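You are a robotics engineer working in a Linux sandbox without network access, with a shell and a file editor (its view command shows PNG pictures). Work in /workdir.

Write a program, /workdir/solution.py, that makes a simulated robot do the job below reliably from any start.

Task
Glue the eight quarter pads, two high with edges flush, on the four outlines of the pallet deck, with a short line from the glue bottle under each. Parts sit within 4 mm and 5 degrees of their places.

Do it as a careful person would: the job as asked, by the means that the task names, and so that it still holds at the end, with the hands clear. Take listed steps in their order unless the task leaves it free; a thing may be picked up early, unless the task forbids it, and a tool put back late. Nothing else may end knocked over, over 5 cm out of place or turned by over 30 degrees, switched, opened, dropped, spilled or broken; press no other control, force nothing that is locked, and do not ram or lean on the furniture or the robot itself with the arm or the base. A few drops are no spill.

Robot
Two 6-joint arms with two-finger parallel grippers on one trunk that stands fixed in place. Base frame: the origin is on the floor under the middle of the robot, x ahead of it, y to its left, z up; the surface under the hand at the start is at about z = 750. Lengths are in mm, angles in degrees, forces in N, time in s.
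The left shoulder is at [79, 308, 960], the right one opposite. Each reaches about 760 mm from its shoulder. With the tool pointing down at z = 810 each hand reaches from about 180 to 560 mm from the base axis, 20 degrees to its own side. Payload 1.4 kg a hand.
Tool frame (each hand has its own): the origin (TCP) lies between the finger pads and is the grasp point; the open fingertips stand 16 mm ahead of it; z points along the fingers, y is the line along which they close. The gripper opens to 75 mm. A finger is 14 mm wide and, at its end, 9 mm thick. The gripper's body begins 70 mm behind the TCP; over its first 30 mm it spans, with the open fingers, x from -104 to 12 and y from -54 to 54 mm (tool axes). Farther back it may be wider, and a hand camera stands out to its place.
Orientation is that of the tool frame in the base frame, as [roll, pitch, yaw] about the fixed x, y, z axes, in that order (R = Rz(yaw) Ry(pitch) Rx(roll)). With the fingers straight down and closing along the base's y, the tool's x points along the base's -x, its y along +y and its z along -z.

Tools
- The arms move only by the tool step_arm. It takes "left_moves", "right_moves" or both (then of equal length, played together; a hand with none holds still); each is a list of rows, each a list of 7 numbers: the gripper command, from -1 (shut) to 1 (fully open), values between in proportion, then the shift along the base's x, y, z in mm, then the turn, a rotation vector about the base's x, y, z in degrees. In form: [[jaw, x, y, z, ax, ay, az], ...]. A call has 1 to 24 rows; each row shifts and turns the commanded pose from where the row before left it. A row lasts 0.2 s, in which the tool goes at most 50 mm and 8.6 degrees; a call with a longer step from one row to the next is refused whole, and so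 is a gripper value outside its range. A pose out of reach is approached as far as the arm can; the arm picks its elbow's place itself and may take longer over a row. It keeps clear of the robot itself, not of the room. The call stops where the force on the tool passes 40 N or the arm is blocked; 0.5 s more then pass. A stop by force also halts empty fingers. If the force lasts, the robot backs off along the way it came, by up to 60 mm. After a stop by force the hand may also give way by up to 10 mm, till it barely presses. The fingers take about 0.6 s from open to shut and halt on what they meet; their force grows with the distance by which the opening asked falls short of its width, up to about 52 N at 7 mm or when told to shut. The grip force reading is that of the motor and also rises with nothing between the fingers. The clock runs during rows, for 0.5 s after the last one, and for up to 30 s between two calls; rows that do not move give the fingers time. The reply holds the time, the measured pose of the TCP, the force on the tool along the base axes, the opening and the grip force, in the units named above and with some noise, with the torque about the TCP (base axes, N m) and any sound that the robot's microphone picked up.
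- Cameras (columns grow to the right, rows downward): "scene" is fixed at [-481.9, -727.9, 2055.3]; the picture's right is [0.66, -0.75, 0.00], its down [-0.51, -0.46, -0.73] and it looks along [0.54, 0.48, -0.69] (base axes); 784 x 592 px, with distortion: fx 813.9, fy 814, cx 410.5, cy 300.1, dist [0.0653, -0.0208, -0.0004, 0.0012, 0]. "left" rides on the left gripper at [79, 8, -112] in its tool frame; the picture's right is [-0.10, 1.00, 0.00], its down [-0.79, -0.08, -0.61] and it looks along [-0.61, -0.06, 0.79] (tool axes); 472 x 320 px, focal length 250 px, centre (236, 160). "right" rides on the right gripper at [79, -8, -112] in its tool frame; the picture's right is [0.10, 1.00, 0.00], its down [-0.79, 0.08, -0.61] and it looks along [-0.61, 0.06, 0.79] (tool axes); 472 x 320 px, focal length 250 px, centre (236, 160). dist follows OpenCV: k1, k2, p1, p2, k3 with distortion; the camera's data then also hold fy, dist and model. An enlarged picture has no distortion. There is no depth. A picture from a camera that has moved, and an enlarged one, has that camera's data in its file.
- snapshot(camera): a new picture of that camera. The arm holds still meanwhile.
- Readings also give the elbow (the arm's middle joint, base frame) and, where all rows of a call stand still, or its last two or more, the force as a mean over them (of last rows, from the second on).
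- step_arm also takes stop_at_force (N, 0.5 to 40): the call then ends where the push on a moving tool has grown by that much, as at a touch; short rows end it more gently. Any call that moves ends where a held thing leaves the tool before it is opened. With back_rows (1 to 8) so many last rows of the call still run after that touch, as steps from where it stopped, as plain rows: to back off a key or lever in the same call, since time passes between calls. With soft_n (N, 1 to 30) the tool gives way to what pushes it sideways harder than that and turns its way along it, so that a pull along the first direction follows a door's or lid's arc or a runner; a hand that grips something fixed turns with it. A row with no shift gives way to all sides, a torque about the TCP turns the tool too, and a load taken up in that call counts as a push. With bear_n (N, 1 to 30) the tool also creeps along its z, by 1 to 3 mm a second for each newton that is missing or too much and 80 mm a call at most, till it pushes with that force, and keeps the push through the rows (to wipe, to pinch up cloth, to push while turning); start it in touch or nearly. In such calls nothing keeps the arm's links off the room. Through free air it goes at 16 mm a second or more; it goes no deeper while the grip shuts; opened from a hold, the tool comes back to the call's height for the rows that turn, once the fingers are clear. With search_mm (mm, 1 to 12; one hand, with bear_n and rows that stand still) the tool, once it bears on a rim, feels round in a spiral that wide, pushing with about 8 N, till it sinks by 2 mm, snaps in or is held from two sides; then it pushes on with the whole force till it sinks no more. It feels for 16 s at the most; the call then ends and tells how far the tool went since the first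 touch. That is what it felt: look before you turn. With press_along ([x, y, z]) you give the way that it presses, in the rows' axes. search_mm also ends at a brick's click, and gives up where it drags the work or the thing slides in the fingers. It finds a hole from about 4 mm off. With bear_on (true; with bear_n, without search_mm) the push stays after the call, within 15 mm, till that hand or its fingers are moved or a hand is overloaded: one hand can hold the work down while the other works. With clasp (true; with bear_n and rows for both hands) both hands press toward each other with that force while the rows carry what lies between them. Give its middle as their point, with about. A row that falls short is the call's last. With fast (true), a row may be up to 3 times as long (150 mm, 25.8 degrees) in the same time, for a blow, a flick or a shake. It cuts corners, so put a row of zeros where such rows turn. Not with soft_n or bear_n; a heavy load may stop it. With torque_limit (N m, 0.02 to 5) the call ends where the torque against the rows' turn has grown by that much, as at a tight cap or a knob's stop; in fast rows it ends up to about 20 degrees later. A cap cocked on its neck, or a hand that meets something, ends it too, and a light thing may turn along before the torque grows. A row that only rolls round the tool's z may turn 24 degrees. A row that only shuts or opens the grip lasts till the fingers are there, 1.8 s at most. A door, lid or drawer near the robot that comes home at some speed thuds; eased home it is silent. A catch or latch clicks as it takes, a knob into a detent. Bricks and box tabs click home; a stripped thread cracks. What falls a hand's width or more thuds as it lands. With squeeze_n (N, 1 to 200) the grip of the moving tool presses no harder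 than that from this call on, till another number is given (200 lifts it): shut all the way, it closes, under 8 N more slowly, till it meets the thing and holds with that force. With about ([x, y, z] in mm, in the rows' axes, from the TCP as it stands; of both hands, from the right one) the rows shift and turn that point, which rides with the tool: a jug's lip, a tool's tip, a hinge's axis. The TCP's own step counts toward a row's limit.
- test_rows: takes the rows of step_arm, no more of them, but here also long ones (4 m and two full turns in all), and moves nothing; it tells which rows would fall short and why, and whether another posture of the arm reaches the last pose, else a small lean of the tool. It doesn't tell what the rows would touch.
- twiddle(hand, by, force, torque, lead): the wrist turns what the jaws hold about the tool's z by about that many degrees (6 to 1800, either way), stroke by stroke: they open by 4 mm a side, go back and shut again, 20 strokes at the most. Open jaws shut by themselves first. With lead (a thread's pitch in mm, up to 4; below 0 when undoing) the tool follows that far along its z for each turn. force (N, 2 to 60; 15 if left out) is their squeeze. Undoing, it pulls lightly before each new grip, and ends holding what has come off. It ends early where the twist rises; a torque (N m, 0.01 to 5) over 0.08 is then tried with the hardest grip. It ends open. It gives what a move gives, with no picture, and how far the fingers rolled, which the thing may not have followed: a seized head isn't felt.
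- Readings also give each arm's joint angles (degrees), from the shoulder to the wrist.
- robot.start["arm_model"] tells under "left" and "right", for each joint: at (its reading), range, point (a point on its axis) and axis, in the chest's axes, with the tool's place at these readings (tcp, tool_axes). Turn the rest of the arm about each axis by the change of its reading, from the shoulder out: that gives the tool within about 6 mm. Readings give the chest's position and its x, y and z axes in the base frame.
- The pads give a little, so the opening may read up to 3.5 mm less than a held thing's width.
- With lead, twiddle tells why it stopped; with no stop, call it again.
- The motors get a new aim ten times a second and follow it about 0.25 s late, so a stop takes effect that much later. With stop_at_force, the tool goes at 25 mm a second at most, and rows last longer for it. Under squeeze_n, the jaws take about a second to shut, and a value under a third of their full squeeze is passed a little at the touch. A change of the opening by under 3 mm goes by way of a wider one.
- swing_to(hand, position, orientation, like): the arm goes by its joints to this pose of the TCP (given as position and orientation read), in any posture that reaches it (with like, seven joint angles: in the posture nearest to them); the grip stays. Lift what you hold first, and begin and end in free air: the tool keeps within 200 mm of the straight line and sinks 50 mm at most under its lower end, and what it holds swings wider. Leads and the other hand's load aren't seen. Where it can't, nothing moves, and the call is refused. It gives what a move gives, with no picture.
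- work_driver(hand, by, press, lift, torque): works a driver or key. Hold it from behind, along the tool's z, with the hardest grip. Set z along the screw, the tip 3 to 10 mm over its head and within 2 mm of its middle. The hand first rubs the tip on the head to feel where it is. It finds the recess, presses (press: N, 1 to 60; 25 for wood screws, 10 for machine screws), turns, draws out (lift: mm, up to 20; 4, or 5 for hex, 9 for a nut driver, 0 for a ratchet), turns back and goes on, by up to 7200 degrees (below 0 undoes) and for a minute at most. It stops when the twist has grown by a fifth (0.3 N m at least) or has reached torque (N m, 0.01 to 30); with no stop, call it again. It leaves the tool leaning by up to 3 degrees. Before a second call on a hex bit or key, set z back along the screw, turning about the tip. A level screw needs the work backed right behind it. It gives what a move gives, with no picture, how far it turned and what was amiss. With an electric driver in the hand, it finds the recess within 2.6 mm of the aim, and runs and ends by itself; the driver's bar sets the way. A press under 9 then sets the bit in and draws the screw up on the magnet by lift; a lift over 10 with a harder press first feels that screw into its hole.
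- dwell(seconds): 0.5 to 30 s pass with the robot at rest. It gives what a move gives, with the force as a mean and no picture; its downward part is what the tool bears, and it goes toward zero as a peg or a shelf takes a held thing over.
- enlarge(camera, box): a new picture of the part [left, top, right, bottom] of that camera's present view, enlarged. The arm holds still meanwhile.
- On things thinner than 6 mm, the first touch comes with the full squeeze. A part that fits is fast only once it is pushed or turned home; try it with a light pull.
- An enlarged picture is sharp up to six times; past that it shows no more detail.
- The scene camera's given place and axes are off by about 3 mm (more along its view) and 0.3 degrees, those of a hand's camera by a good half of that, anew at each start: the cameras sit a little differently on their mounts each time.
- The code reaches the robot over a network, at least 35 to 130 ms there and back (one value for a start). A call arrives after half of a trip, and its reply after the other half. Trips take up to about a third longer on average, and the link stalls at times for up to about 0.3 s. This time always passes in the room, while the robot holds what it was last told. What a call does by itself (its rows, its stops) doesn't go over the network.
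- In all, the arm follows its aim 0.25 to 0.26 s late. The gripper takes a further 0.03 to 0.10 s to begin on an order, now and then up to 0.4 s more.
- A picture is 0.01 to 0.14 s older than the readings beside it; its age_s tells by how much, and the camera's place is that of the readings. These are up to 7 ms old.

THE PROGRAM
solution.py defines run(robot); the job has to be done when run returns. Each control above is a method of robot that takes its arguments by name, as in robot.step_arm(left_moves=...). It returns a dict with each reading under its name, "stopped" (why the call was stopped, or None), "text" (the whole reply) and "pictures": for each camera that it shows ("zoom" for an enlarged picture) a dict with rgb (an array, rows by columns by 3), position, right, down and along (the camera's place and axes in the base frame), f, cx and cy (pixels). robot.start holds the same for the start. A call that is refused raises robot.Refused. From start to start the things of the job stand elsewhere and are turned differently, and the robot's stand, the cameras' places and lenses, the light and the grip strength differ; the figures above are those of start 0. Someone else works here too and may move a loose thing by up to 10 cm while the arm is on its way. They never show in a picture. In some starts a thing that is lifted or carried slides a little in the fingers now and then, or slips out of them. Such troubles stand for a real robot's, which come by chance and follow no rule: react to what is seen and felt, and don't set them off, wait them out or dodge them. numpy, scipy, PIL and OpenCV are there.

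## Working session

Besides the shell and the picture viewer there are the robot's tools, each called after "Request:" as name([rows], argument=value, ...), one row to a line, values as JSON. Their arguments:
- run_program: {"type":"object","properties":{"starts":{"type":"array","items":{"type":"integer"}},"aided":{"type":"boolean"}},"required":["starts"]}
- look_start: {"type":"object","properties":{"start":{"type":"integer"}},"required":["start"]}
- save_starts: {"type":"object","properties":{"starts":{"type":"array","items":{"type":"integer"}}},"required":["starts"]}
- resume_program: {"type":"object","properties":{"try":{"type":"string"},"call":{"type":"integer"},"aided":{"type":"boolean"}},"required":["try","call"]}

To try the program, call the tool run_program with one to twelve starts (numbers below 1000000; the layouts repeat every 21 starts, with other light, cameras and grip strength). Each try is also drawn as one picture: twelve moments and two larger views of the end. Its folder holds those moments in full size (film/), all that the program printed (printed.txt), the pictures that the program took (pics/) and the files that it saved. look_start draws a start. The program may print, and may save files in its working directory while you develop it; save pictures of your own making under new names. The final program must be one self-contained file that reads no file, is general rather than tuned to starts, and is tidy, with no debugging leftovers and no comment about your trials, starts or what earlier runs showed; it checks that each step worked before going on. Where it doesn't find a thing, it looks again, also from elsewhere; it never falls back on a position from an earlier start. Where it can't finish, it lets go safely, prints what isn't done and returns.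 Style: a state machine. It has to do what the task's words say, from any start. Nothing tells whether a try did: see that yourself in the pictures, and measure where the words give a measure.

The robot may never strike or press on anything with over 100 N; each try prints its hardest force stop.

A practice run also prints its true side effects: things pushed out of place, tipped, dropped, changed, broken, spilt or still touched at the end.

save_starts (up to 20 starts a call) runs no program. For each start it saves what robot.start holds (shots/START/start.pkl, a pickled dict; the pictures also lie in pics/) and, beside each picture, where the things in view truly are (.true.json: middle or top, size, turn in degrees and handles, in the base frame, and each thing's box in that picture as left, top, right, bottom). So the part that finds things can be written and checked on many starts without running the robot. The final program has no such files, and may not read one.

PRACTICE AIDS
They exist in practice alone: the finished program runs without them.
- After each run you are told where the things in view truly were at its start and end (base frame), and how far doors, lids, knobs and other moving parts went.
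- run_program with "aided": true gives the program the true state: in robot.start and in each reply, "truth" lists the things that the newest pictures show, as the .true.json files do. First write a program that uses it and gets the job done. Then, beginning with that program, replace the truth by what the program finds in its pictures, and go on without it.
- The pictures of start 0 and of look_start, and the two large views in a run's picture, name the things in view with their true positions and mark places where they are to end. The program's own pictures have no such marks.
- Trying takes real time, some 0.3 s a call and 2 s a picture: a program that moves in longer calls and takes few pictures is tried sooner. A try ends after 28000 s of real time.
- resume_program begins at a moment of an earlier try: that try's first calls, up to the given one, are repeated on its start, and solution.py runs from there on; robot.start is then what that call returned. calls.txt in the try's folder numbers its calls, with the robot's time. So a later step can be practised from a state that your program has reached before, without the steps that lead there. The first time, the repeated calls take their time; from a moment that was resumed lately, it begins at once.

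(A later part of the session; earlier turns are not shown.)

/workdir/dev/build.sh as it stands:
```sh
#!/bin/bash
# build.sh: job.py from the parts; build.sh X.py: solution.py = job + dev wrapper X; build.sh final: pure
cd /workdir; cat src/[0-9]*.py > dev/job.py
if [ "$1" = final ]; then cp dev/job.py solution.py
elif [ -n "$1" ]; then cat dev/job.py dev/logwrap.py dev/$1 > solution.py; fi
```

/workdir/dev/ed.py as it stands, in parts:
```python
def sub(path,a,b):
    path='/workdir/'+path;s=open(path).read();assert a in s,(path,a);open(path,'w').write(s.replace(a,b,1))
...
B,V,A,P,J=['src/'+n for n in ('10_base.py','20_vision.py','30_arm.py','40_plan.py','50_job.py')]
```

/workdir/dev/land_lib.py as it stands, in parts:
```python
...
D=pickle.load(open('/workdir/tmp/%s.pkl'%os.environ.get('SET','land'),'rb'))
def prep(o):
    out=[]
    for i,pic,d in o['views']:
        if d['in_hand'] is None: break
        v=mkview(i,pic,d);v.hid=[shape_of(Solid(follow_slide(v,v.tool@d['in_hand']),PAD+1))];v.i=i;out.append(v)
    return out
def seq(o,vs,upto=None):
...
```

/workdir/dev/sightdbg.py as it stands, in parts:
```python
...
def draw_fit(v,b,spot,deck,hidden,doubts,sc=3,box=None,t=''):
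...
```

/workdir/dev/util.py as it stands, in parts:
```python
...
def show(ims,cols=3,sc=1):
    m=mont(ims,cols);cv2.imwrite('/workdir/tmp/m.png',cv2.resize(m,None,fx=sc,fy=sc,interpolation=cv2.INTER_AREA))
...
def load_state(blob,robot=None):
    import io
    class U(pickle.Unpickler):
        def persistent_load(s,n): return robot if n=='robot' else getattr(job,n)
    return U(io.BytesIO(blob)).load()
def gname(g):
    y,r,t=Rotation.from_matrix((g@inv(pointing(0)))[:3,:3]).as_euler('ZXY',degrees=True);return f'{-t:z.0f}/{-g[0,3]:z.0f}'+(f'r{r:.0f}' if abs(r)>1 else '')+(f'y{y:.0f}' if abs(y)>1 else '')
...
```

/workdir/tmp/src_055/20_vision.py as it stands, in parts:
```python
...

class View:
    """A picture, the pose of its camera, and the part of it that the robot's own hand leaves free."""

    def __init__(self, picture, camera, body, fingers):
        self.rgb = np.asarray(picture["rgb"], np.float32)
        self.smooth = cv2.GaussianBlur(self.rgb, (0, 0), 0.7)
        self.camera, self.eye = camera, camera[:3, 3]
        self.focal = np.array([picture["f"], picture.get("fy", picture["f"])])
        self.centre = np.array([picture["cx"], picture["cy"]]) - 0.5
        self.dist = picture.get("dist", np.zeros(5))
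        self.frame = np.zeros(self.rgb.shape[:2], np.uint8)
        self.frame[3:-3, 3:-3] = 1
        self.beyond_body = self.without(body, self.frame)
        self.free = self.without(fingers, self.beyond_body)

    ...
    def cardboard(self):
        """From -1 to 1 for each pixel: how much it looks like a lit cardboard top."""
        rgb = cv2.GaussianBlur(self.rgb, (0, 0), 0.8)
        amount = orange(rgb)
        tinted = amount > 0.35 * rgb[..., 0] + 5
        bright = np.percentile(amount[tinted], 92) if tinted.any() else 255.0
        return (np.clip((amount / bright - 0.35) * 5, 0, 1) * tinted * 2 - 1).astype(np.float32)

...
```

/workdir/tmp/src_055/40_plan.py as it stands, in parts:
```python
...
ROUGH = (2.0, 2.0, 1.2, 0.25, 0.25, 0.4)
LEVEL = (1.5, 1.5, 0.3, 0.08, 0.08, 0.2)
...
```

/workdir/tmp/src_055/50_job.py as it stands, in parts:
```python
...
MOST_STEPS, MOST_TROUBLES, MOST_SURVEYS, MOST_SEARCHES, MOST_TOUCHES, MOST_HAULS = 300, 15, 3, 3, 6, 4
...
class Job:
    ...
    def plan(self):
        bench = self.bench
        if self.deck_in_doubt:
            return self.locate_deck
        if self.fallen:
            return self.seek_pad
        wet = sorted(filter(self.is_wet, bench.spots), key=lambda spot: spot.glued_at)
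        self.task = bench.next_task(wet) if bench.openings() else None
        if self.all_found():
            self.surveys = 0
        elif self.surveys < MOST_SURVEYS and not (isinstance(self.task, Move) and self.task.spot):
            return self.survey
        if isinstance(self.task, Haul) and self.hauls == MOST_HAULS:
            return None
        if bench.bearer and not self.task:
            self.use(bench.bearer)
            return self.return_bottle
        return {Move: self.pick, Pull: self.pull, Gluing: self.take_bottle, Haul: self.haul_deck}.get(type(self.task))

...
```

```bash
cd /workdir; sed -n 1,260p src/40_plan.py
```

```text
# ------------------------------------------------------------------------------- the bench, plans

PICK_HOVER, LAY_HOVER, BOTTLE_HOVER, GLUE_HOVER = 55.0, 45.0, 75.0, 22.0
BOTTLE_STANDOFF = 60.0
CAREFUL = 24.0           # a cost up to which a pick is a sure thing
LINE = 60.0              # the length of a line of glue
MOST_STROKES = 6         # for one pad
HOOK_DEPTH = 14.0        # how far below its top a fingertip hooks a pad
LONGEST_HAUL = 58.0      # how far one end of the deck may be drawn out; its middle goes less than 5 cm
NEAR_EDGE = shift(0.0, -DECK[Y], -2 * DECK[Z])     # in the deck's frame
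DRAG = 0.5               # the share of a pressing fingertip's way that a pad follows
LOOK_TILTS = (-15, 0, 15, 30)     # with the first, the camera looks almost straight down
ENDS = turn(Z, np.array([0.0, 180.0]))     # a pad can be taken from either end

# Doubts about the deck's pose: from anywhere, from over a spot, and from near where it was last seen.
LOST = (6.0, 6.0, 3.0, 1.0, 1.0, 2.0)
ROUGH = (2.0, 2.0, 1.2, 0.25, 0.25, 0.4)
LEVEL = (1.5, 1.5, 0.3, 0.08, 0.08, 0.2)
KNOWN = (0.5, 0.8, 0.12, 0.04, 0.04, 0.12)

# Ways to hold a pad: the tool's poses in the pad's frame, a cost for each, and the opening to use.
Grips = namedtuple("Grips", "poses costs opening")


def some(grips, which):
    return Grips(grips.poses[which], grips.costs[which], grips.opening)


def laying_grips():
    """Square grips near the pad's middle, with which it can be laid exactly."""
    tilt, back = combinations((0, -10, -20, 10, 20, 28, 35), (0, -20, 12, 24))
    costs = 0.3 * np.abs(tilt) + 0.012 * tilt ** 2 + 0.015 * back ** 2 + 20 * (back < 0)
    return some(Grips(shift(-back, 0.0, 6.0) @ pointing(tilt), costs, 68.0), (back >= 0) | (tilt <= 20))


def fetching_grips():
    """Grips that only bring a pad nearer. For more reach they may be slanted, askew or at its very end."""
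    tilt, back, roll, yaw = combinations((-20, 0, 15, 28, 36, 42, 47, 51), (-20, 0, 12, 24, 34, 42), (0, -9, 9, -15, 15), (0, -16, 16))
    poses = turn(Z, yaw) @ turn(X, roll) @ pointing(tilt)
    lowest = apply(poses, np.vstack([finger(sign, 70.0)[:4] for sign in (-1, 1)]))[..., Z].min(1)
    z = 5 - PAD[Z] - lowest - np.abs(roll) / 4 + 0.8 * np.maximum(tilt - 42, 0) * (roll == 0)
    y = (8 * poses[:, X, Z] * poses[:, X, Y] + (2.5 - z) * poses[:, Z, Y]) / poses[:, Y, Y]
    poses = shift(-back, y, z) @ poses
    bite = PAD[X] - np.abs(apply(poses, [(0, -28, 9), (0, 28, 9)])[..., X]).max(1)
    costs = 0.1 * np.abs(tilt) + 0.02 * np.maximum(tilt - 35, 0) ** 2 + 0.6 * np.abs(roll) + np.abs(yaw)
    keep = (bite > 10) & (roll * yaw >= 0) & ((yaw == 0) | (tilt > 20))
    return some(Grips(poses, costs + 40 * np.exp(-bite / 10), OPEN), keep)


LAYING, FETCHING = laying_grips(), fetching_grips()


@dataclass(eq=False)
class Loose:
    """A pad on the bench."""
    pose: np.ndarray
    seen_from: float     # the distance at which its pose was measured
    hits: int = 1
    tried: tuple = ()    # the tool's poses in the attempts on it that failed

    def reluctance(self, tools):
        """A cost for doing again what has failed."""
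        return 10.0 * len(self.tried) + 25 * likeness(tools, self.tried)


@dataclass(eq=False)
class Spot:
    """An outline and what stands on it; poses are in the deck's frame."""
    place: np.ndarray
    pads: list
    glued_at: float = -np.inf
    drawn_at: float = None
    strokes: int = 0
    white: float = 0.0   # the area of glue seen on it

    def add(self, pad):
        self.pads.append(pad)
        self.glued_at, self.strokes, self.white = -np.inf, 0, 0

    def surface(self, layer=None):
        return raised(self.place, 2 * PAD[Z] * (len(self.pads) if layer is None else layer))


# A pad's move: `grip` is the tool in the pad's frame; it goes to `spot`, or else to `goal` on the bench.
Move = namedtuple("Move", "cost arm pad start grip goal spot")
Pull = namedtuple("Pull", "cost arm pad start end force way length")
Gluing = namedtuple("Gluing", "cost arm grip take strokes")      # strokes: spot, start, end
Haul = namedtuple("Haul", "cost arm spot grip goal")             # grip: the tool in the deck's frame


def overlap(pad, other):
    return distance(apply(pad, [(-24, 0, 0), (0, 0, 0), (24, 0, 0)]), [Solid(other, PAD)]).min() < 12


def nearer_end(pad, like):
    """A pad's pose, taken from the end that makes it most like another."""
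    return pad @ ENDS[int(pad[:3, X] @ like[:3, X] < 0)]


def shelf_gap(deck, spot):
    """The room between the robot's shelf and the stack that is to stand on a spot."""
    return distance(apply(deck @ spot.surface(2), rim(PAD, 1.0)[0]), [SHELF]).min(-1)


def propped(deck, slope, rise=0.0):
    """The deck sloping up from its near edge, which is on the jig's floor or so far above it."""
    return levelled(deck @ NEAR_EDGE, DECK_TOP - 2 * DECK[Z] + rise) @ turn(X, slope) @ inv(NEAR_EDGE)


def ground(top):
    return block(np.eye(4), (-1000, 1500), (-1500, 1500), (0, top))


def grip_efforts(arm, pads, grips, hover, solids):
    """The effort for each pad pose, end and grip, at the pad and above it."""
    tools = pads[..., None, None, :, :] @ ENDS[:, None] @ grips.poses
    cost = arm.effort(tools, grips.opening, solids)
    fine = np.isfinite(cost)
    cost[fine] = np.maximum(cost[fine], arm.effort(raised(tools[fine], hover), grips.opening, solids))
    return cost


def fingertip_strokes(pad, way, arm):
    """Tool poses from which the shut fingers can draw a pad along `way`, hooked behind one of its
    sides or else pressing on its top; for each, how far it can take the pad and how askew it acts."""
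    lean, tilt, spin = combinations((0, -12, 12, -26, 26), (0, 20, 33, 42, 49, 55, 60, 65), (0, -70, 70, -88, 88, -105, 105))
    turned = turn(Z, heading(pad[:3, 3] - arm.chain.stand[:3, 3]) + lean) @ pointing(tilt) @ turn(Z, spin)
    sections = np.vstack([finger(sign, 0.0)[:12] for sign in (-1, 1)]).reshape(2, 3, 4, 3)
    points = apply(turned, np.linspace(sections[:, :-1], sections[:, 1:], 9).reshape(-1, 3))
    lowest, every = points[np.arange(len(points)), points[..., Z].argmin(1)], np.arange(len(points))
    local = way @ pad[:3, :3]
    sides = [*[(x, y * PAD[Y], 0, y) for x in (-38, -18, 0, 18, 38) for y in (-1, 1)], (-PAD[X], 0, -1, 0), (PAD[X], 0, 1, 0)]
    for x, y, *normal in [*sides, *product((-34, -12, 12, 34), (-15, 0, 15), [0], [0])]:
        contact, outward = apply(pad, [(x, y, PAD[Z])])[0], pad[:3, :2] @ normal
        if outward @ way < -0.6:
            below = points[..., Z] < lowest[:, None, Z] + HOOK_DEPTH + 2
            places = contact + 5 * outward - points[every, np.where(below, points @ outward, np.inf).argmin(1)]
            places[:, Z] = contact[Z] - HOOK_DEPTH - lowest[:, Z]
            askew = 0.15 * abs(x * local[Y] - y * local[X]) + 25 * (1 + outward @ way)
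            yield shift(*places.T) @ turned, np.inf, askew + 0.08 * tilt
        elif not outward.any():
            ahead = ((PAD[:2] - [x, y] * np.sign(local[:2])) / (np.abs(local[:2]) + 1e-6)).min()
            yield shift(*(contact - lowest).T) @ turned, (ahead - 20) / (1 / DRAG - 1), 12 + 0.08 * tilt


class Bench:
    """What is known of the things, and the plans that follow from it."""

    def __init__(self, deck, arms):
        self.deck, self.arms = deck, arms
        self.frame = levelled(deck, TABLE)
        self.spots = [Spot(shift(x, y), []) for x, y in OUTLINES]
        self.loose = []
        self.bottle = None
        self.card_end = 55.0
        self.daring = CAREFUL     # the most that a pick may cost

    @property
    def bearer(self):
        """The arm that holds the bottle, if any."""
        return next((arm for arm in self.arms if arm.holding == "bottle"), None)

    # -- what stands in the way

    def surroundings(self):
        """The robot's shelf and what lines the work top: racks left, stock right, the card behind."""
        far = [x for x, y, _ in apply(inv(self.frame), [pad.pose[:3, 3] for pad in self.sure_pads()] or np.zeros((0, 3)))
               if x > -50 and y > 250]
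        self.card_end = min([self.card_end, *[x - 90 for x in far]])
        return [SHELF,
                block(self.frame, (-1000, -435), (-130, 150), (0, 110)),
                block(self.frame, (-1000, -450), (105, 200), (0, 138)),
                block(self.frame, (485, 1200), (-60, 700), (0, 180)),
                block(self.frame @ shift(y=266.0) @ turn(X, -20.0), (-1000, self.card_end), (0, 200), (0, 290))]

    def jig(self):
        """The jig with the deck in it."""
        corners = np.vstack([apply(inv(self.frame) @ self.deck, rim(DECK, 300.0)[0]), (-160, -114, -3), (160, 114, 0)])
        return block(self.frame, *np.array([corners.min(0), corners.max(0)]).T - [[0], [0], [2]])

    def stacks(self, layers=0, but=None):
        heights = [(spot, max(len(spot.pads), layers)) for spot in self.spots if spot is not but]
        return [Solid(self.deck @ raised(spot.place, n * PAD[Z]), PAD * [1, 1, n]) for spot, n in heights if n]

    def holder(self, with_bottle=True):
        if self.bottle is None:
            return []
        solids = [column(self.bottle, 30, TABLE, HOLDER_RIM), Solid(levelled(self.bottle, TABLE), np.array([0, 0, 8.0]), 46)]
        return solids + [column(self.bottle, BOTTLE_RADIUS, TABLE, HOLDER_FLOOR + BOTTLE_LENGTH)] * with_bottle

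    def standing_bottle(self):
        return self.holder(not self.bearer)[2:]

    def solids(self, but=None, layers=0, with_bottle=True):
        return (self.surroundings() + self.holder(with_bottle) + self.stacks(layers, but)
                + [Solid(pad.pose, PAD) for pad in self.loose if pad is not but])

    def airways(self):
        """The solids for a journey, which keeps above the loose pads wherever they may lie."""
        top = HOLDER_FLOOR + BOTTLE_LENGTH if self.bottle is None else TABLE + 2 * PAD[Z] + 5
        return self.surroundings() + self.holder(not self.bearer) + self.stacks() + [ground(top)]

    def supports(self):
        """What a falling pad can come to rest on."""
        return [ground(TABLE), block(self.frame, (-165, 165), (-120, 120), (0, 8)),
                block(self.deck, *np.c_[-DECK, DECK][:2], (-40, 0)), *self.solids()[len(self.surroundings()):]]

    # -- where the pads are

    def note(self, view, hidden=()):
        """Bring the loose pads up to date with a picture."""
        hidden = [*hidden, *[shape_of(solid) for solid in self.stacks() + self.standing_bottle()]]
        fresh = [pose for pose in find_pads(view, self.frame, self.deck, hidden) if self.on_top(pose, 0.0)]
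        mask, cardboard = view.without(hidden), view.cardboard()
        for pad in list(self.loose):
            span = norm(pad.pose[:3, 3] - view.eye) ** 2 / (view.eye[Z] - TABLE)
            match = [k for k, pose in enumerate(fresh) if overlap(pose, pad.pose)]
            top = apply(pad.pose, np.c_[combinations((-38, 0, 38), (-16, 16)).T, [PAD[Z]] * 6])
            if match:
                pose = fresh.pop(match[0])
                pad.hits += 1
                if span < pad.seen_from or span < 500:
                    pad.pose, pad.seen_from = pose, span
            elif span < 900 and view.shows(top, mask).all() and view.sample(cardboard, view.pixels(top)).mean() < 0:
                self.loose.remove(pad)
        self.loose += [Loose(pose, norm(pose[:3, 3] - view.eye) ** 2 / (view.eye[Z] - TABLE)) for pose in fresh]

    def sight(self, view, spot, deck, hidden=(), doubts=(ROUGH,)):
        """The deck near a guess, as a picture shows it round a spot; None if the picture is at odds with that.
        Of the doubts, a wider one has to fit clearly better."""
        fits = [self.track_deck(view, spot.place, deck, hidden, doubt) for doubt in doubts]
        fit = fits[np.argmax([fit.found * (1 - 0.03 * k) - 2 * k for k, fit in enumerate(fits)])]
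        return fit.pose if fit.found >= 0.45 * fit.shown - 5 else None

    def find_deck_again(self, view, guesses, doubt):
        """Take the deck to be where it fits a picture best; returns whether it does fit."""
        fits, before = [], self.deck
        for self.deck in guesses:
            fits.append(self.track_deck(view, np.eye(4), self.deck, (), doubt))
        fit = max(fits, key=lambda fit: fit.found)
        fits = fit.found >= max(60, 0.55 * fit.shown)
        self.deck = fit.pose if fits else before
        return fits

    def track_deck(self, view, place, deck, hidden, doubt):
        """Fit the deck by its edges, its outlines and the pads laid so far; `doubt` holds at a place on it."""
        def model(frame):
            groups = by_contrast(view, frame, flat_edges(view, frame, apply(local, points), normals, None, masks[0]))
            for other in self.spots:
                if other.pads:
                    edges = top_edges(view, frame, local @ other.pads[-1], masks[len(other.pads)])
                    groups += [by_contrast(view, frame, edges)[0], foot_edges(view, frame, local @ other.place, beside)]
                else:
                    groups.append(outline_edges(view, frame, local @ other.place, masks[0]))
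            return groups

        local, (points, normals) = inv(place), rim(DECK, 5.0, 5.0)
        masks = [self.clear_above(view, layer, hidden) for layer in range(3)]
        laid = [shape_of(Solid(self.deck @ pad, PAD - 0.7)) for other in self.spots for pad in other.pads]
```

```bash
cd /workdir/dev; cat t70.py land_collect.py land_lib.py sightdbg.py ed.py; ls ../runs | tail -30; ls land* 
```

```text
from util import *
run=sys.argv[1];L=log(run);VS=views(run);ST=states(run);ims=[]
J=load_state(ST[19][1]) if 19 in ST else None;b=J.bench
for i in [i for i in sorted(VS) if int(sys.argv[2])<=i<=int(sys.argv[3])]:
    v=view_of(L,VS,i);im=bgr(v,i)
    for p in find_pads(v,b.frame,b.deck): dots(im,v,apply(p@shift(z=15),rim(PAD,5.0)[0]))
    ims+=[im,np.repeat(((v.cardboard()+1)*127).astype(np.uint8)[...,None],3,2)]
show(ims,4,.8)
from util import *
import os
out=[]
for D in sorted(sum([glob.glob(f'/workdir/runs/{r}_*') for r in sys.argv[2:]],[])):
    run=os.path.basename(D)
    if not os.path.exists(D+'/views.pkl'): continue
    L=sum([pickle.load(open(f,'rb')) for f in sorted(glob.glob(D+'/log*.pkl'))],[]);VS=pickle.load(open(D+'/views.pkl','rb'));ST=pickle.load(open(D+'/states.pkl','rb'))
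    ks=sorted(ST);cur=None;gauge=None
    for k,k2 in zip(ks,ks[1:]+[10**9]):
        name=ST[k][0];vs=[(i,L[i][2]['pictures'][VS[i]['hand']],VS[i]) for i in sorted(VS) if k<i<=k2]
        if name=='gauge_pad': gauge=vs
        if name=='bring_pad': cur=dict(run=run,blob=ST[k][1],gauge=gauge,views=vs,check=[],laid=None);out.append(cur)
        elif name=='lower_pad' and cur: cur['views']+=vs
        elif name=='check_pad' and cur: cur['check']=vs;cur['after']=ST[k][1];cur['truth']=[L[i][2].get('truth') for i,_,_ in cur['views']+vs];cur['later']=[x[2].get('truth') for x in L[k2:] if x[0]=='snapshot'][:12];cur=None
pickle.dump(out,open(f'/workdir/tmp/{sys.argv[1]}.pkl','wb'));print(len(out),sum(len(o['views']) for o in out))
import os;os.environ['OMP_NUM_THREADS']=os.environ['OPENBLAS_NUM_THREADS']='1'
from sightdbg import *
import multiprocessing as mp
cv2.setNumThreads(1)
D=pickle.load(open('/workdir/tmp/%s.pkl'%os.environ.get('SET','land'),'rb'))
def prep(o):
    out=[]
    for i,pic,d in o['views']:
        if d['in_hand'] is None: break
        v=mkview(i,pic,d);v.hid=[shape_of(Solid(follow_slide(v,v.tool@d['in_hand']),PAD+1))];v.i=i;out.append(v)
    return out
def seq(o,vs,upto=None):
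    "deck offsets at the spot along one landing"
    J=load_state(o['blob']);b=J.bench;spot=J.task.spot;deck=b.deck;res=[]
    for k,v in enumerate(vs):
        doubts=(LEVEL,ROUGH) if k==0 else (KNOWN,LEVEL)
        if upto==k: return v,b,spot,deck,v.hid,doubts
        rec=[];tk=job.track
        def tr(*a): rec.append(tk(*a));return rec[-1]
        job.track=tr;r=b.sight(v,spot,deck,v.hid,doubts);job.track=tk
        if r is not None: deck=r
        f=max(rec,key=lambda f:f.found)
        res.append([*untwist(inv(b.deck@spot.place)@deck@spot.place),f.found,f.shown,r is not None])
    return np.array(res)
def _one(k):
    vs=prep(D[k]);out={}
    for n,setup in _V.items(): setup();out[n]=seq(D[k],vs)
    return out
def compare(V,which=None):
    global _V;_V=V;which=list(range(len(D))) if which is None else which
    with mp.Pool(2) as p: rs=p.map(_one,which,8)
    which=[k for k,r in zip(which,rs) if len(r[list(V)[0]])];rs=[r for r in rs if len(r[list(V)[0]])]
    R={n:[r[n] for r in rs] for n in V};pickle.dump((which,R),open('/workdir/tmp/R.pkl','wb'));ref=np.array([x[-1,:2] for x in R[list(V)[0]]])
    for n,r in R.items():
        last=np.array([x[-1] for x in r]);d=last[:,:2]-ref
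        print(n,'found %.3f'%(last[:,6].sum()/last[:,7].sum()),'fail',sum((x[:,8]==0).sum() for x in r),'sd',last[:,:3].std(0),'mean d',d.mean(0),'diff>0.8:',' '.join(f'{which[k]}:{d[k].round(1)}' for k in np.flatnonzero(np.abs(d).max(1)>0.8)))

def tpose(t):
    return flat(*t['centre'],t['yaw'])
def true_errors(o):
    "the laid pad's true offset from its place, in the frame of the goal"
    J=load_state(o['blob']);b=J.bench;T=[t if isinstance(t,list) else t['things'] for t in o['truth']+o['later'] if t]
    n=len(o['views']);goal=b.deck@J.task.goal
    decks=[t for x in T[n-1:]+T[:n][::-1] for t in x if t['name']=='pallet deck'];d=decks[0]
    deck=flat(*d['centre'],d['yaw'] if abs((d['yaw']-heading(b.deck[:3,0])+180)%360-180)<90 else d['yaw']+180)
    slope=np.degrees(np.arcsin(b.deck[2,1]));deck=deck@turn(X,slope if slope>2 else 0)@shift(z=7.5)
    pads=[np.array(t['centre']) for x in T[n:] for t in x if t['name']=='quarter pad'];p=min(pads,key=lambda p:norm(p-goal[:3,3]))
    return apply(inv(deck@J.task.goal),[p])[0]
from util import *
def bench_at(run,i,ST=None):
    ST=ST or states(run);k=max(k for k in ST if k<i);J=load_state(ST[k][1]);return J,ST[k][0]
def draw_fit(v,b,spot,deck,hidden,doubts,sc=3,box=None,t=''):
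    rec=[];tk=job.track
    def tr(view,pose,model,*a):
        f=tk(view,pose,model,*a);rec.append((f,model));return f
    job.track=tr;r=b.sight(v,spot,deck,hidden,doubts);job.track=tk
    f,model=rec[int(np.argmax([f.found*(1-.03*k)-2*k for k,(f,_) in enumerate(rec)]))]
    im=cv2.resize(bgr(v),None,fx=sc,fy=sc,interpolation=cv2.INTER_CUBIC)
    for e in model(f.pose):
        c={'faint_edge':(255,0,0),'cardboard_edge':(0,255,0),'printed_line':(0,255,255)}.get(e.respond.__name__,(255,0,255))
        for u in v.pixels(apply(f.pose,e.points)) if len(e.points) else []: cv2.circle(im,(int(((u[0]+.5)*sc-.5)*16),int(((u[1]+.5)*sc-.5)*16)),22,c,-1,cv2.LINE_AA,4)
    if box: im=im[int(box[1]*sc):int(box[3]*sc),int(box[0]*sc):int(box[2]*sc)].copy()
    e=None if r is None else untwist(inv(b.deck@spot.place)@r@spot.place).round(1)
    cv2.putText(im,f'{t} {e} {f.found}/{f.shown}',(3,14),0,.5,(0,255,255));return im
if __name__=='__main__':
    run=sys.argv[1];L=log(run);VS=views(run);ims=[];ST=states(run)
    for i in map(int,sys.argv[2:]):
        J,name=bench_at(run,i,ST);v=view_of(L,VS,i);b=J.bench
        hid=[shape_of(Solid(v.tool@v.d['in_hand'],PAD+1))] if v.d['in_hand'] is not None else []
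        ims.append(draw_fit(v,b,J.task.spot,b.deck,hid,(LEVEL,ROUGH),2,(130,0,472,260),i))
    show(ims,2)
def sub(path,a,b):
    path='/workdir/'+path;s=open(path).read();assert a in s,(path,a);open(path,'w').write(s.replace(a,b,1))
def between(path,a,b,new):
    "replace from the start of a up to (not including) b"
    path='/workdir/'+path;s=open(path).read();i=s.index(a);j=s.index(b,i+1) if b else len(s);open(path,'w').write(s[:i]+new+s[j:])
B,V,A,P,J=['src/'+n for n in ('10_base.py','20_vision.py','30_arm.py','40_plan.py','50_job.py')]
053_start1015
053_start1017
053_start1018
053_start1019
053_start1025
053_start1026
054_start114
054_start115
054_start116
054_start117
054_start118
054_start119
054_start120
054_start121
054_start122
054_start123
054_start124
054_start125
055_start126
055_start127
055_start128
055_start129
055_start130
055_start131
055_start132
055_start133
055_start134
055_start135
055_start136
055_start137
land_collect.py
land_lib.py
```

```bash
cd /workdir; sed -n 260,300p src/40_plan.py; cat dev/util.py; cd dev; python t70.py 055_start133 20 44
```

```text
        laid = [shape_of(Solid(self.deck @ pad, PAD - 0.7)) for other in self.spots for pad in other.pads]
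        beside = view.without(laid, masks[2], margin=0)
        fit = track(view, deck @ place, model, doubt, (8, 5, 3, 2, 2))
        return fit._replace(pose=fit.pose @ local)

    def clear_above(self, view, layer, hidden=()):
        """The part of a picture in which nothing stands before so many layers of pads."""
        taller = [Solid(self.deck @ pad, PAD + 0.5) for spot in self.spots for pad in spot.pads[layer:]]
        return view.without([*hidden, *map(shape_of, taller + self.standing_bottle())])

    def on_top(self, poses, margin):
        local = (inv(self.frame) @ poses)[..., :2, 3]
        low, high = np.array(BENCH).T
        return ((local > low + margin) & (local < high - margin)).all(-1)

    def sure_pads(self):
        return [pad for pad in self.loose if pad.hits > 1 or pad.seen_from < 350]

    def openings(self):
        """The places still to be filled, as spot and layer, the lower layer first."""
        return [(spot, layer) for layer in (0, 1) for spot in self.spots if len(spot.pads) <= layer]

    # -- plans for the pads

    def lay_costs(self, spot, layer):
        """For each arm, end and laying grip; inf where that is more over the best than is dared."""
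        pad = self.deck @ raised(spot.surface(layer), PAD[Z])
        solids = self.solids(but=spot) + [stack._replace(radius=8.0) for stack in self.stacks(layer + 1, spot)]
        costs = np.array([grip_efforts(arm, pad, LAYING, LAY_HOVER, solids) for arm in self.arms]) + LAYING.costs
        gaps = [arm.guard_gap(arm.chain.inverse(pad @ ENDS[:, None] @ LAYING.poses), OPEN) for arm in self.arms]
        costs += 60 * np.exp(-np.abs(gaps) / 4) + (np.inf if shelf_gap(self.deck, spot) < 0 else 0)
        return np.where(costs <= costs.min() + 0.7 * self.daring, costs, np.inf)

    def pick_efforts(self, poses, but, layers, grips, bearer=None):
        """For each arm, pose of the pad, end and grip, while `bearer` holds the bottle out of the way."""
        solids = self.solids(but, layers, with_bottle=not bearer) + [self.jig()]
        busy = np.full(poses.shape[:-2] + (len(ENDS), len(grips.poses)), np.inf)
        return np.array([busy if arm is bearer else grip_efforts(arm, poses, grips, PICK_HOVER, solids) for arm in self.arms])

    def pick_costs(self, pad, layers, grips, extra=0.0, bearer=None):
        """For each arm, end and grip; inf where that is more than is dared."""
import pickle,time,sys,glob,numpy as np,cv2,layouts
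sys.path.insert(0,'/workdir/tmp');from mont import mont
import job
from job import *
np.set_printoptions(precision=2,suppress=True,linewidth=170)
def log(run): return sum([pickle.load(open(f,'rb')) for f in sorted(glob.glob(glob.glob(f'/workdir/runs/{run}*')[0]+'/log*.pkl'))],[])
def snaps(L): return [(i,k['camera'],r['pictures'][k['camera']]) for i,(n,k,r) in enumerate(L) if n=='snapshot']
def bgr(p,t=''):
    im=np.clip(p['rgb'] if isinstance(p,dict) else p.rgb,0,255).astype(np.uint8)[...,::-1].copy();cv2.putText(im,str(t),(3,12),0,.45,(0,255,255));return im
def show(ims,cols=3,sc=1):
    m=mont(ims,cols);cv2.imwrite('/workdir/tmp/m.png',cv2.resize(m,None,fx=sc,fy=sc,interpolation=cv2.INTER_AREA))
def dots(im,v,P,c=(0,255,0)):
    for u in v.pixels(P).reshape(-1,2): cv2.circle(im,(int(u[0]*16),int(u[1]*16)),8,c,-1,cv2.LINE_8,4)
class Fake:
    def __init__(s,L): s.start=L[0][2];s.L=L
    def snapshot(s,camera): return s.L[s.i][2]
def view_at(arm,L,i):
    arm.robot.i=i;arm.reply=[x[2] for x in L[:i] if 'time_s' in x[2]][-1];return arm.look()
def rpose(r,h):
    p=shift(*r[f'{h}_position']);p[:3,:3]=Rotation.from_euler('xyz',r[f'{h}_orientation'],degrees=True).as_matrix();return p
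def joints(L,h):
    "per step_arm call of hand h: index, aims per row (joint), reading after"
    c=Chain(1 if h=='left' else -1);aim=rpose(L[0][2],h);out=[]
    for i,(n,k,r) in enumerate(L):
        if n=='step_arm' and f'{h}_moves' in k and 'text' in r:
            A=[]
            m=re.search(r'out of reach.*?row (\d+)',r['text'])
            for row in k[f'{h}_moves'][:int(m[1]) if m else 24]:
                t=twist([0,0,0,*row[4:]])@aim;t[:3,3]=aim[:3,3]+row[1:4];aim=t;A.append(aim)
            out.append((i,c.inverse(np.array(A)),c.inverse(rpose(r,h)),r))
            if r['stopped']: aim=rpose(r,h)
    return out
def views(run): return pickle.load(open(glob.glob(f'/workdir/runs/{run}*/views.pkl')[0],'rb'))
def view_of(L,VS,i):
    d=VS[i];body=shape_of(block(np.eye(4),(-104,12),(-54,54),(-100,-67.5)))
    v=View(L[i][2]['pictures'][d['hand']],d['camera'],[apply(d['tool'],body),shape_of(SHELF)],[apply(d['tool'],finger(s,d['opening'])) for s in (-1,1)]);v.tool=d['tool'];v.d=d;return v
def plot(series,t='',w=600,h=120):
    im=np.full((h,w,3),255,np.uint8);lo=min(np.min(s) for s in series);hi=max(np.max(s) for s in series)+1e-6
    for s,c in zip(series,((200,0,0),(0,0,220),(0,150,0))):
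        P=np.c_[np.linspace(4,w-4,len(s)),h-5-(np.array(s)-lo)/(hi-lo)*(h-10)].astype(np.int32);cv2.polylines(im,[P],False,c,1)
        for p in P: cv2.circle(im,tuple(map(int,p)),1,c,-1)
    cv2.putText(im,f'{t} {lo:.1f}..{hi:.1f}',(w//2-40,12),0,.42,(0,0,0));im[-1]=0;return im
def states(run): return pickle.load(open(glob.glob(f'/workdir/runs/{run}*/states.pkl')[0],'rb'))
def load_state(blob,robot=None):
    import io
    class U(pickle.Unpickler):
        def persistent_load(s,n): return robot if n=='robot' else getattr(job,n)
    return U(io.BytesIO(blob)).load()
def gname(g):
    y,r,t=Rotation.from_matrix((g@inv(pointing(0)))[:3,:3]).as_euler('ZXY',degrees=True);return f'{-t:z.0f}/{-g[0,3]:z.0f}'+(f'r{r:.0f}' if abs(r)>1 else '')+(f'y{y:.0f}' if abs(y)>1 else '')
def mkview(i,pic,d): return view_of({i:(0,0,{'pictures':{d['hand']:pic}})},{i:d},i)
def pics_by_call(run):
    "call number -> png of an untraced run"
    D=glob.glob(f'/workdir/runs/{run}*')[0]
    calls=[int(l.split()[0]) for l in open(D+'/calls.txt') if l.split()[3]=='snapshot']
    return dict(zip(calls,[f for f in sorted(glob.glob(D+'/pics/*.png')) if '/000_' not in f]))
def show_calls(run,lo,hi,cols=3,sc=1):
    ims=[]
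    for c,f in pics_by_call(run).items():
        if lo<=c<=hi:
            im=cv2.imread(f);cv2.putText(im,str(c),(3,14),0,.5,(0,255,255));ims.append(im)
    show(ims,cols,sc)
```

View /workdir/tmp/m.png

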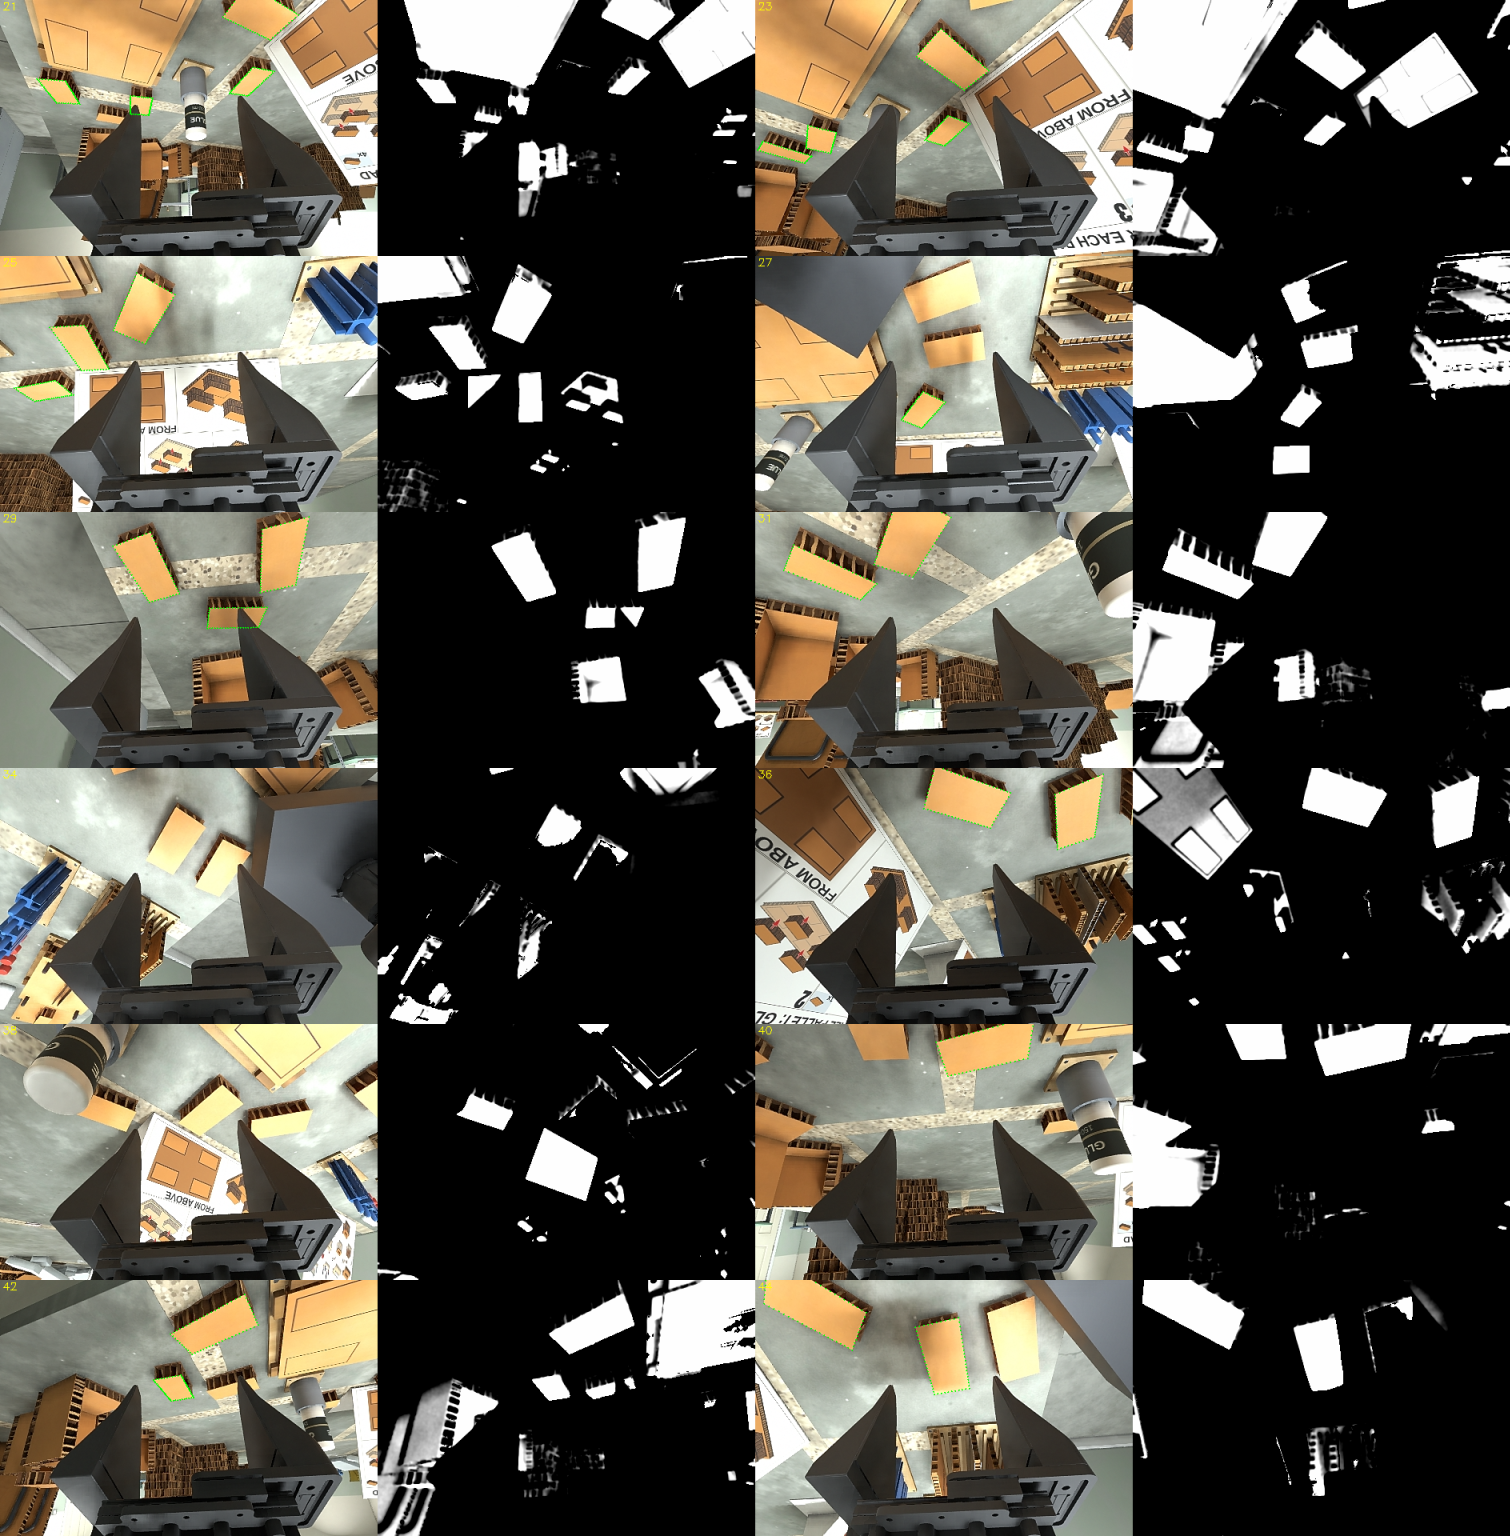

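```bash
cd /workdir/dev; cat > e.py <<'EOF'
from ed import *
sub(V,'''class View:
''','''def unclipped(rgb):
    """The picture with its red made good where it is burnt out, as it first is on brightly lit cardboard."""
    red, green, blue = np.moveaxis(np.asarray(rgb, np.float32), -1, 0)
    likely = green + (green - blue) * np.interp(green, (215, 255), (0.8, 1.7)).astype(np.float32)
    return np.dstack([red + np.clip((red - 240) / 10, 0, 1) * np.maximum(likely - red, 0), green, blue])


class View:
''')
sub(V,'self.rgb = np.asarray(picture["rgb"], np.float32)','self.rgb = unclipped(picture["rgb"])')
sub(V,'''        """From -1 to 1 for each pixel: how much it looks like a lit cardboard top."""''','''        """From -1 to 1 for each pixel: how much it looks like a lit cardboard top; 0 where glare hides that."""''')
sub(V,'''        return (np.clip((amount / bright - 0.35) * 5, 0, 1) * tinted * 2 - 1).astype(np.float32)''','''        likeness = np.clip((amount / bright - 0.35) * 5, 0, 1) * tinted * 2 - 1
        return np.where(rgb[..., 1] > 248, np.maximum(likeness, 0), likeness).astype(np.float32)''')
EOF
PYTHONPATH=. python e.py; sed -i 's/likeness = np.clip((amount/score = np.clip((amount/; s/np.maximum(likeness, 0), likeness)/np.maximum(score, 0), score)/' ../src/20_vision.py; ./build.sh; python t70.py 055_start133 20 44
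```

```text
(no output)
```

View /workdir/tmp/m.png

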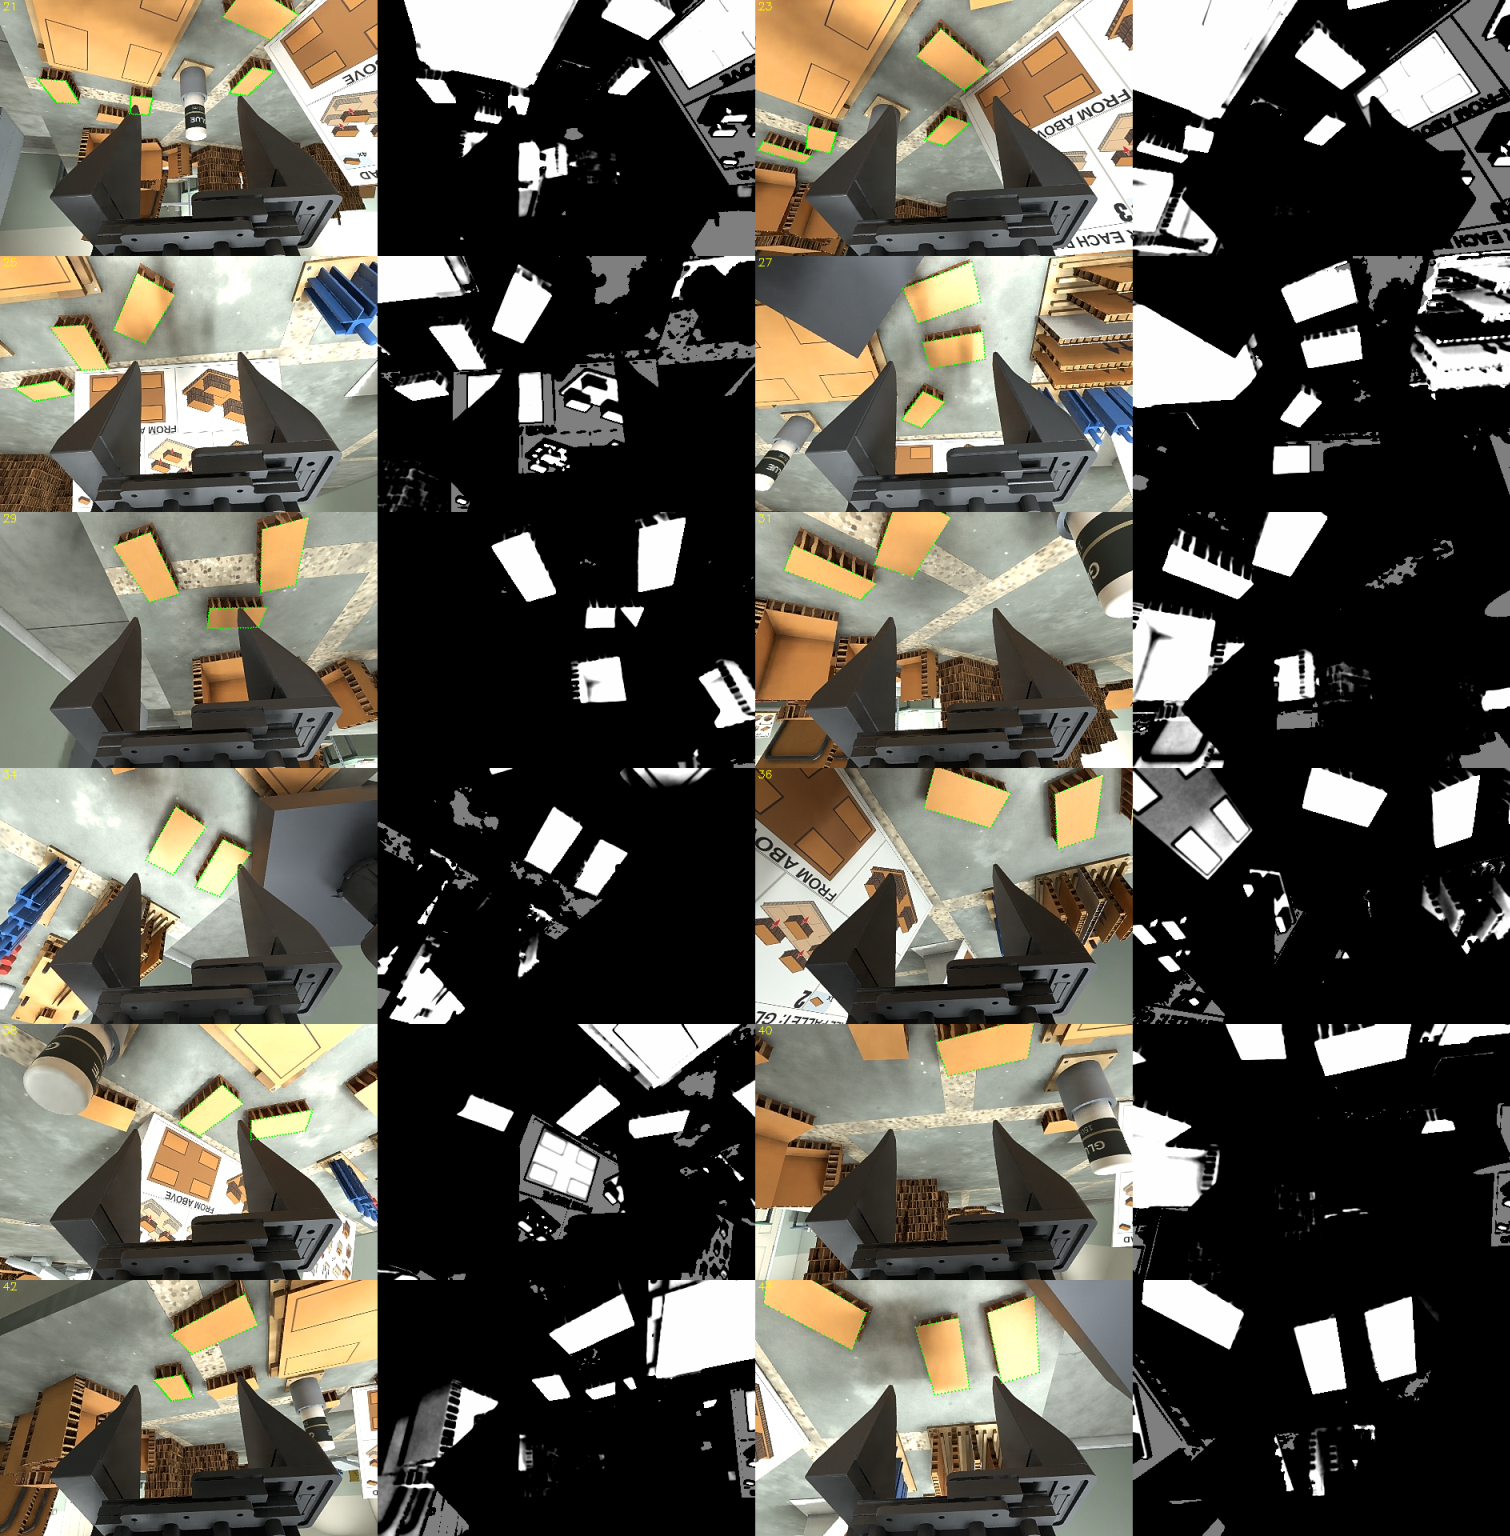

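```bash
cd /workdir/dev; cat > e.py <<'EOF'
from ed import *
sub(V,'''bright = np.percentile(amount[tinted], 92) if tinted.any() else 255.0''','''bright = min(np.percentile(amount[tinted], 92), 150.0) if tinted.any() else 255.0''')
sub(J,'''elif self.surveys < MOST_SURVEYS and not''','''elif self.surveys < MOST_SURVEYS * (1 if self.task else 3) and not''')
EOF
PYTHONPATH=. python e.py; ./build.sh; time python land_collect.py land55 054 055; cat > t71.py <<'EOF'
from land_lib import *
new=job.unclipped
for k,o in enumerate(D):
    if o['run'].endswith('134'):
        vs=prep(o);J=load_state(o['blob']);print(k,[v.i for v in vs],gname(J.task.grip),len(J.task.spot.pads));print(seq(o,vs)[:,[0,1,2,5,6,7]])
EOF
SET=land55 python t71.py
```

```text
186 760
154 [117, 119, 124, 127] 28/12 0
[[  0.95   1.32  -0.05  -0.11 158.   159.  ]
 [ -0.22   1.24  -0.09  -0.08 152.   165.  ]
 [ -0.53   2.49   0.19   0.1  163.   181.  ]
 [ -0.68   1.75   0.13   0.11 152.   169.  ]]
155 [146, 148, 152, 160] -10/0 0
[[  0.82  -1.5   -0.06   0.21 125.   125.  ]
 [  0.77  -2.04  -0.04   0.22  66.    66.  ]
 [  0.92  -1.12  -0.03   0.18  64.    64.  ]
 [  1.47  -1.23   0.     0.18  61.    61.  ]]
156 [179, 181, 188, 194] 0/0 0
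[[ -0.07  -1.08  -0.03   0.06 130.   141.  ]
 [  0.3   -0.92   0.04   0.03 122.   124.  ]
 [ -0.22  -0.32   0.06   0.08 103.   105.  ]
 [ -0.72  -1.24   0.03   0.03  89.    91.  ]]
157 [211, 213, 218, 221] 0/0 0
[[  0.97  -1.37   0.2    0.08 110.   117.  ]
 [  1.09  -1.     0.16   0.13 100.   113.  ]
 [  1.56  -0.71   0.17   0.18  96.   111.  ]
 [  1.44  -1.49   0.14   0.27  91.    94.  ]]
158 [345, 347, 357, 361] -20/0 1
[[ 5.27 -0.18  0.07  0.16 69.   76.  ]
 [ 5.32 -0.38  0.07  0.14 61.   71.  ]
 [ 4.99  0.39  0.09  0.11 62.   71.  ]
 [ 5.13  0.25  0.11  0.11 59.   70.  ]]
159 [381, 383, 387, 394] -10/0 1
[[ 0.86 -1.72  0.05  0.06 82.   87.  ]
 [ 1.09 -2.15  0.08  0.04 57.   73.  ]
 [ 2.03 -1.7   0.09  0.02 68.   82.  ]
 [ 1.59 -1.85  0.11  0.01 67.   80.  ]]
160 [414, 416, 421, 429] 0/0 1
[[ -0.51   0.31   0.88   0.09 112.   127.  ]
 [ -0.73   0.29   0.85   0.08  93.   115.  ]
 [ -0.71   0.72   0.87   0.07 105.   110.  ]
 [ -1.06   0.38   0.91   0.01 106.   108.  ]]
161 [447, 449, 456, 460] 0/0 1
[[  1.1   -0.71   0.55   0.1  105.   117.  ]
 [  0.61  -0.58   0.57   0.06  80.   100.  ]
 [  1.32   0.11   0.76  -0.13  75.    90.  ]
 [  1.57  -0.63   0.74  -0.17  83.    92.  ]]
real	0m11.345s
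user	0m2.890s
sys	0m4.697s
```

```bash
cd /workdir/dev; cat > t72.py <<'EOF'
from land_lib import *
o=D[158];vs=prep(o);J=load_state(o['blob']);b=J.bench;spot=J.task.spot
ims=[draw_fit(v,b,spot,b.deck,v.hid,(LEVEL,ROUGH),3,(200,0,472,200),v.i) for v in (vs[0],vs[2])]
ims+=[cv2.resize(bgr(v),None,fx=3,fy=3,interpolation=cv2.INTER_CUBIC)[:600,600:] for v in (vs[0],vs[2])]
show(ims,2,.9)
EOF
SET=land55 python t72.py
```

```text
(no output)
```

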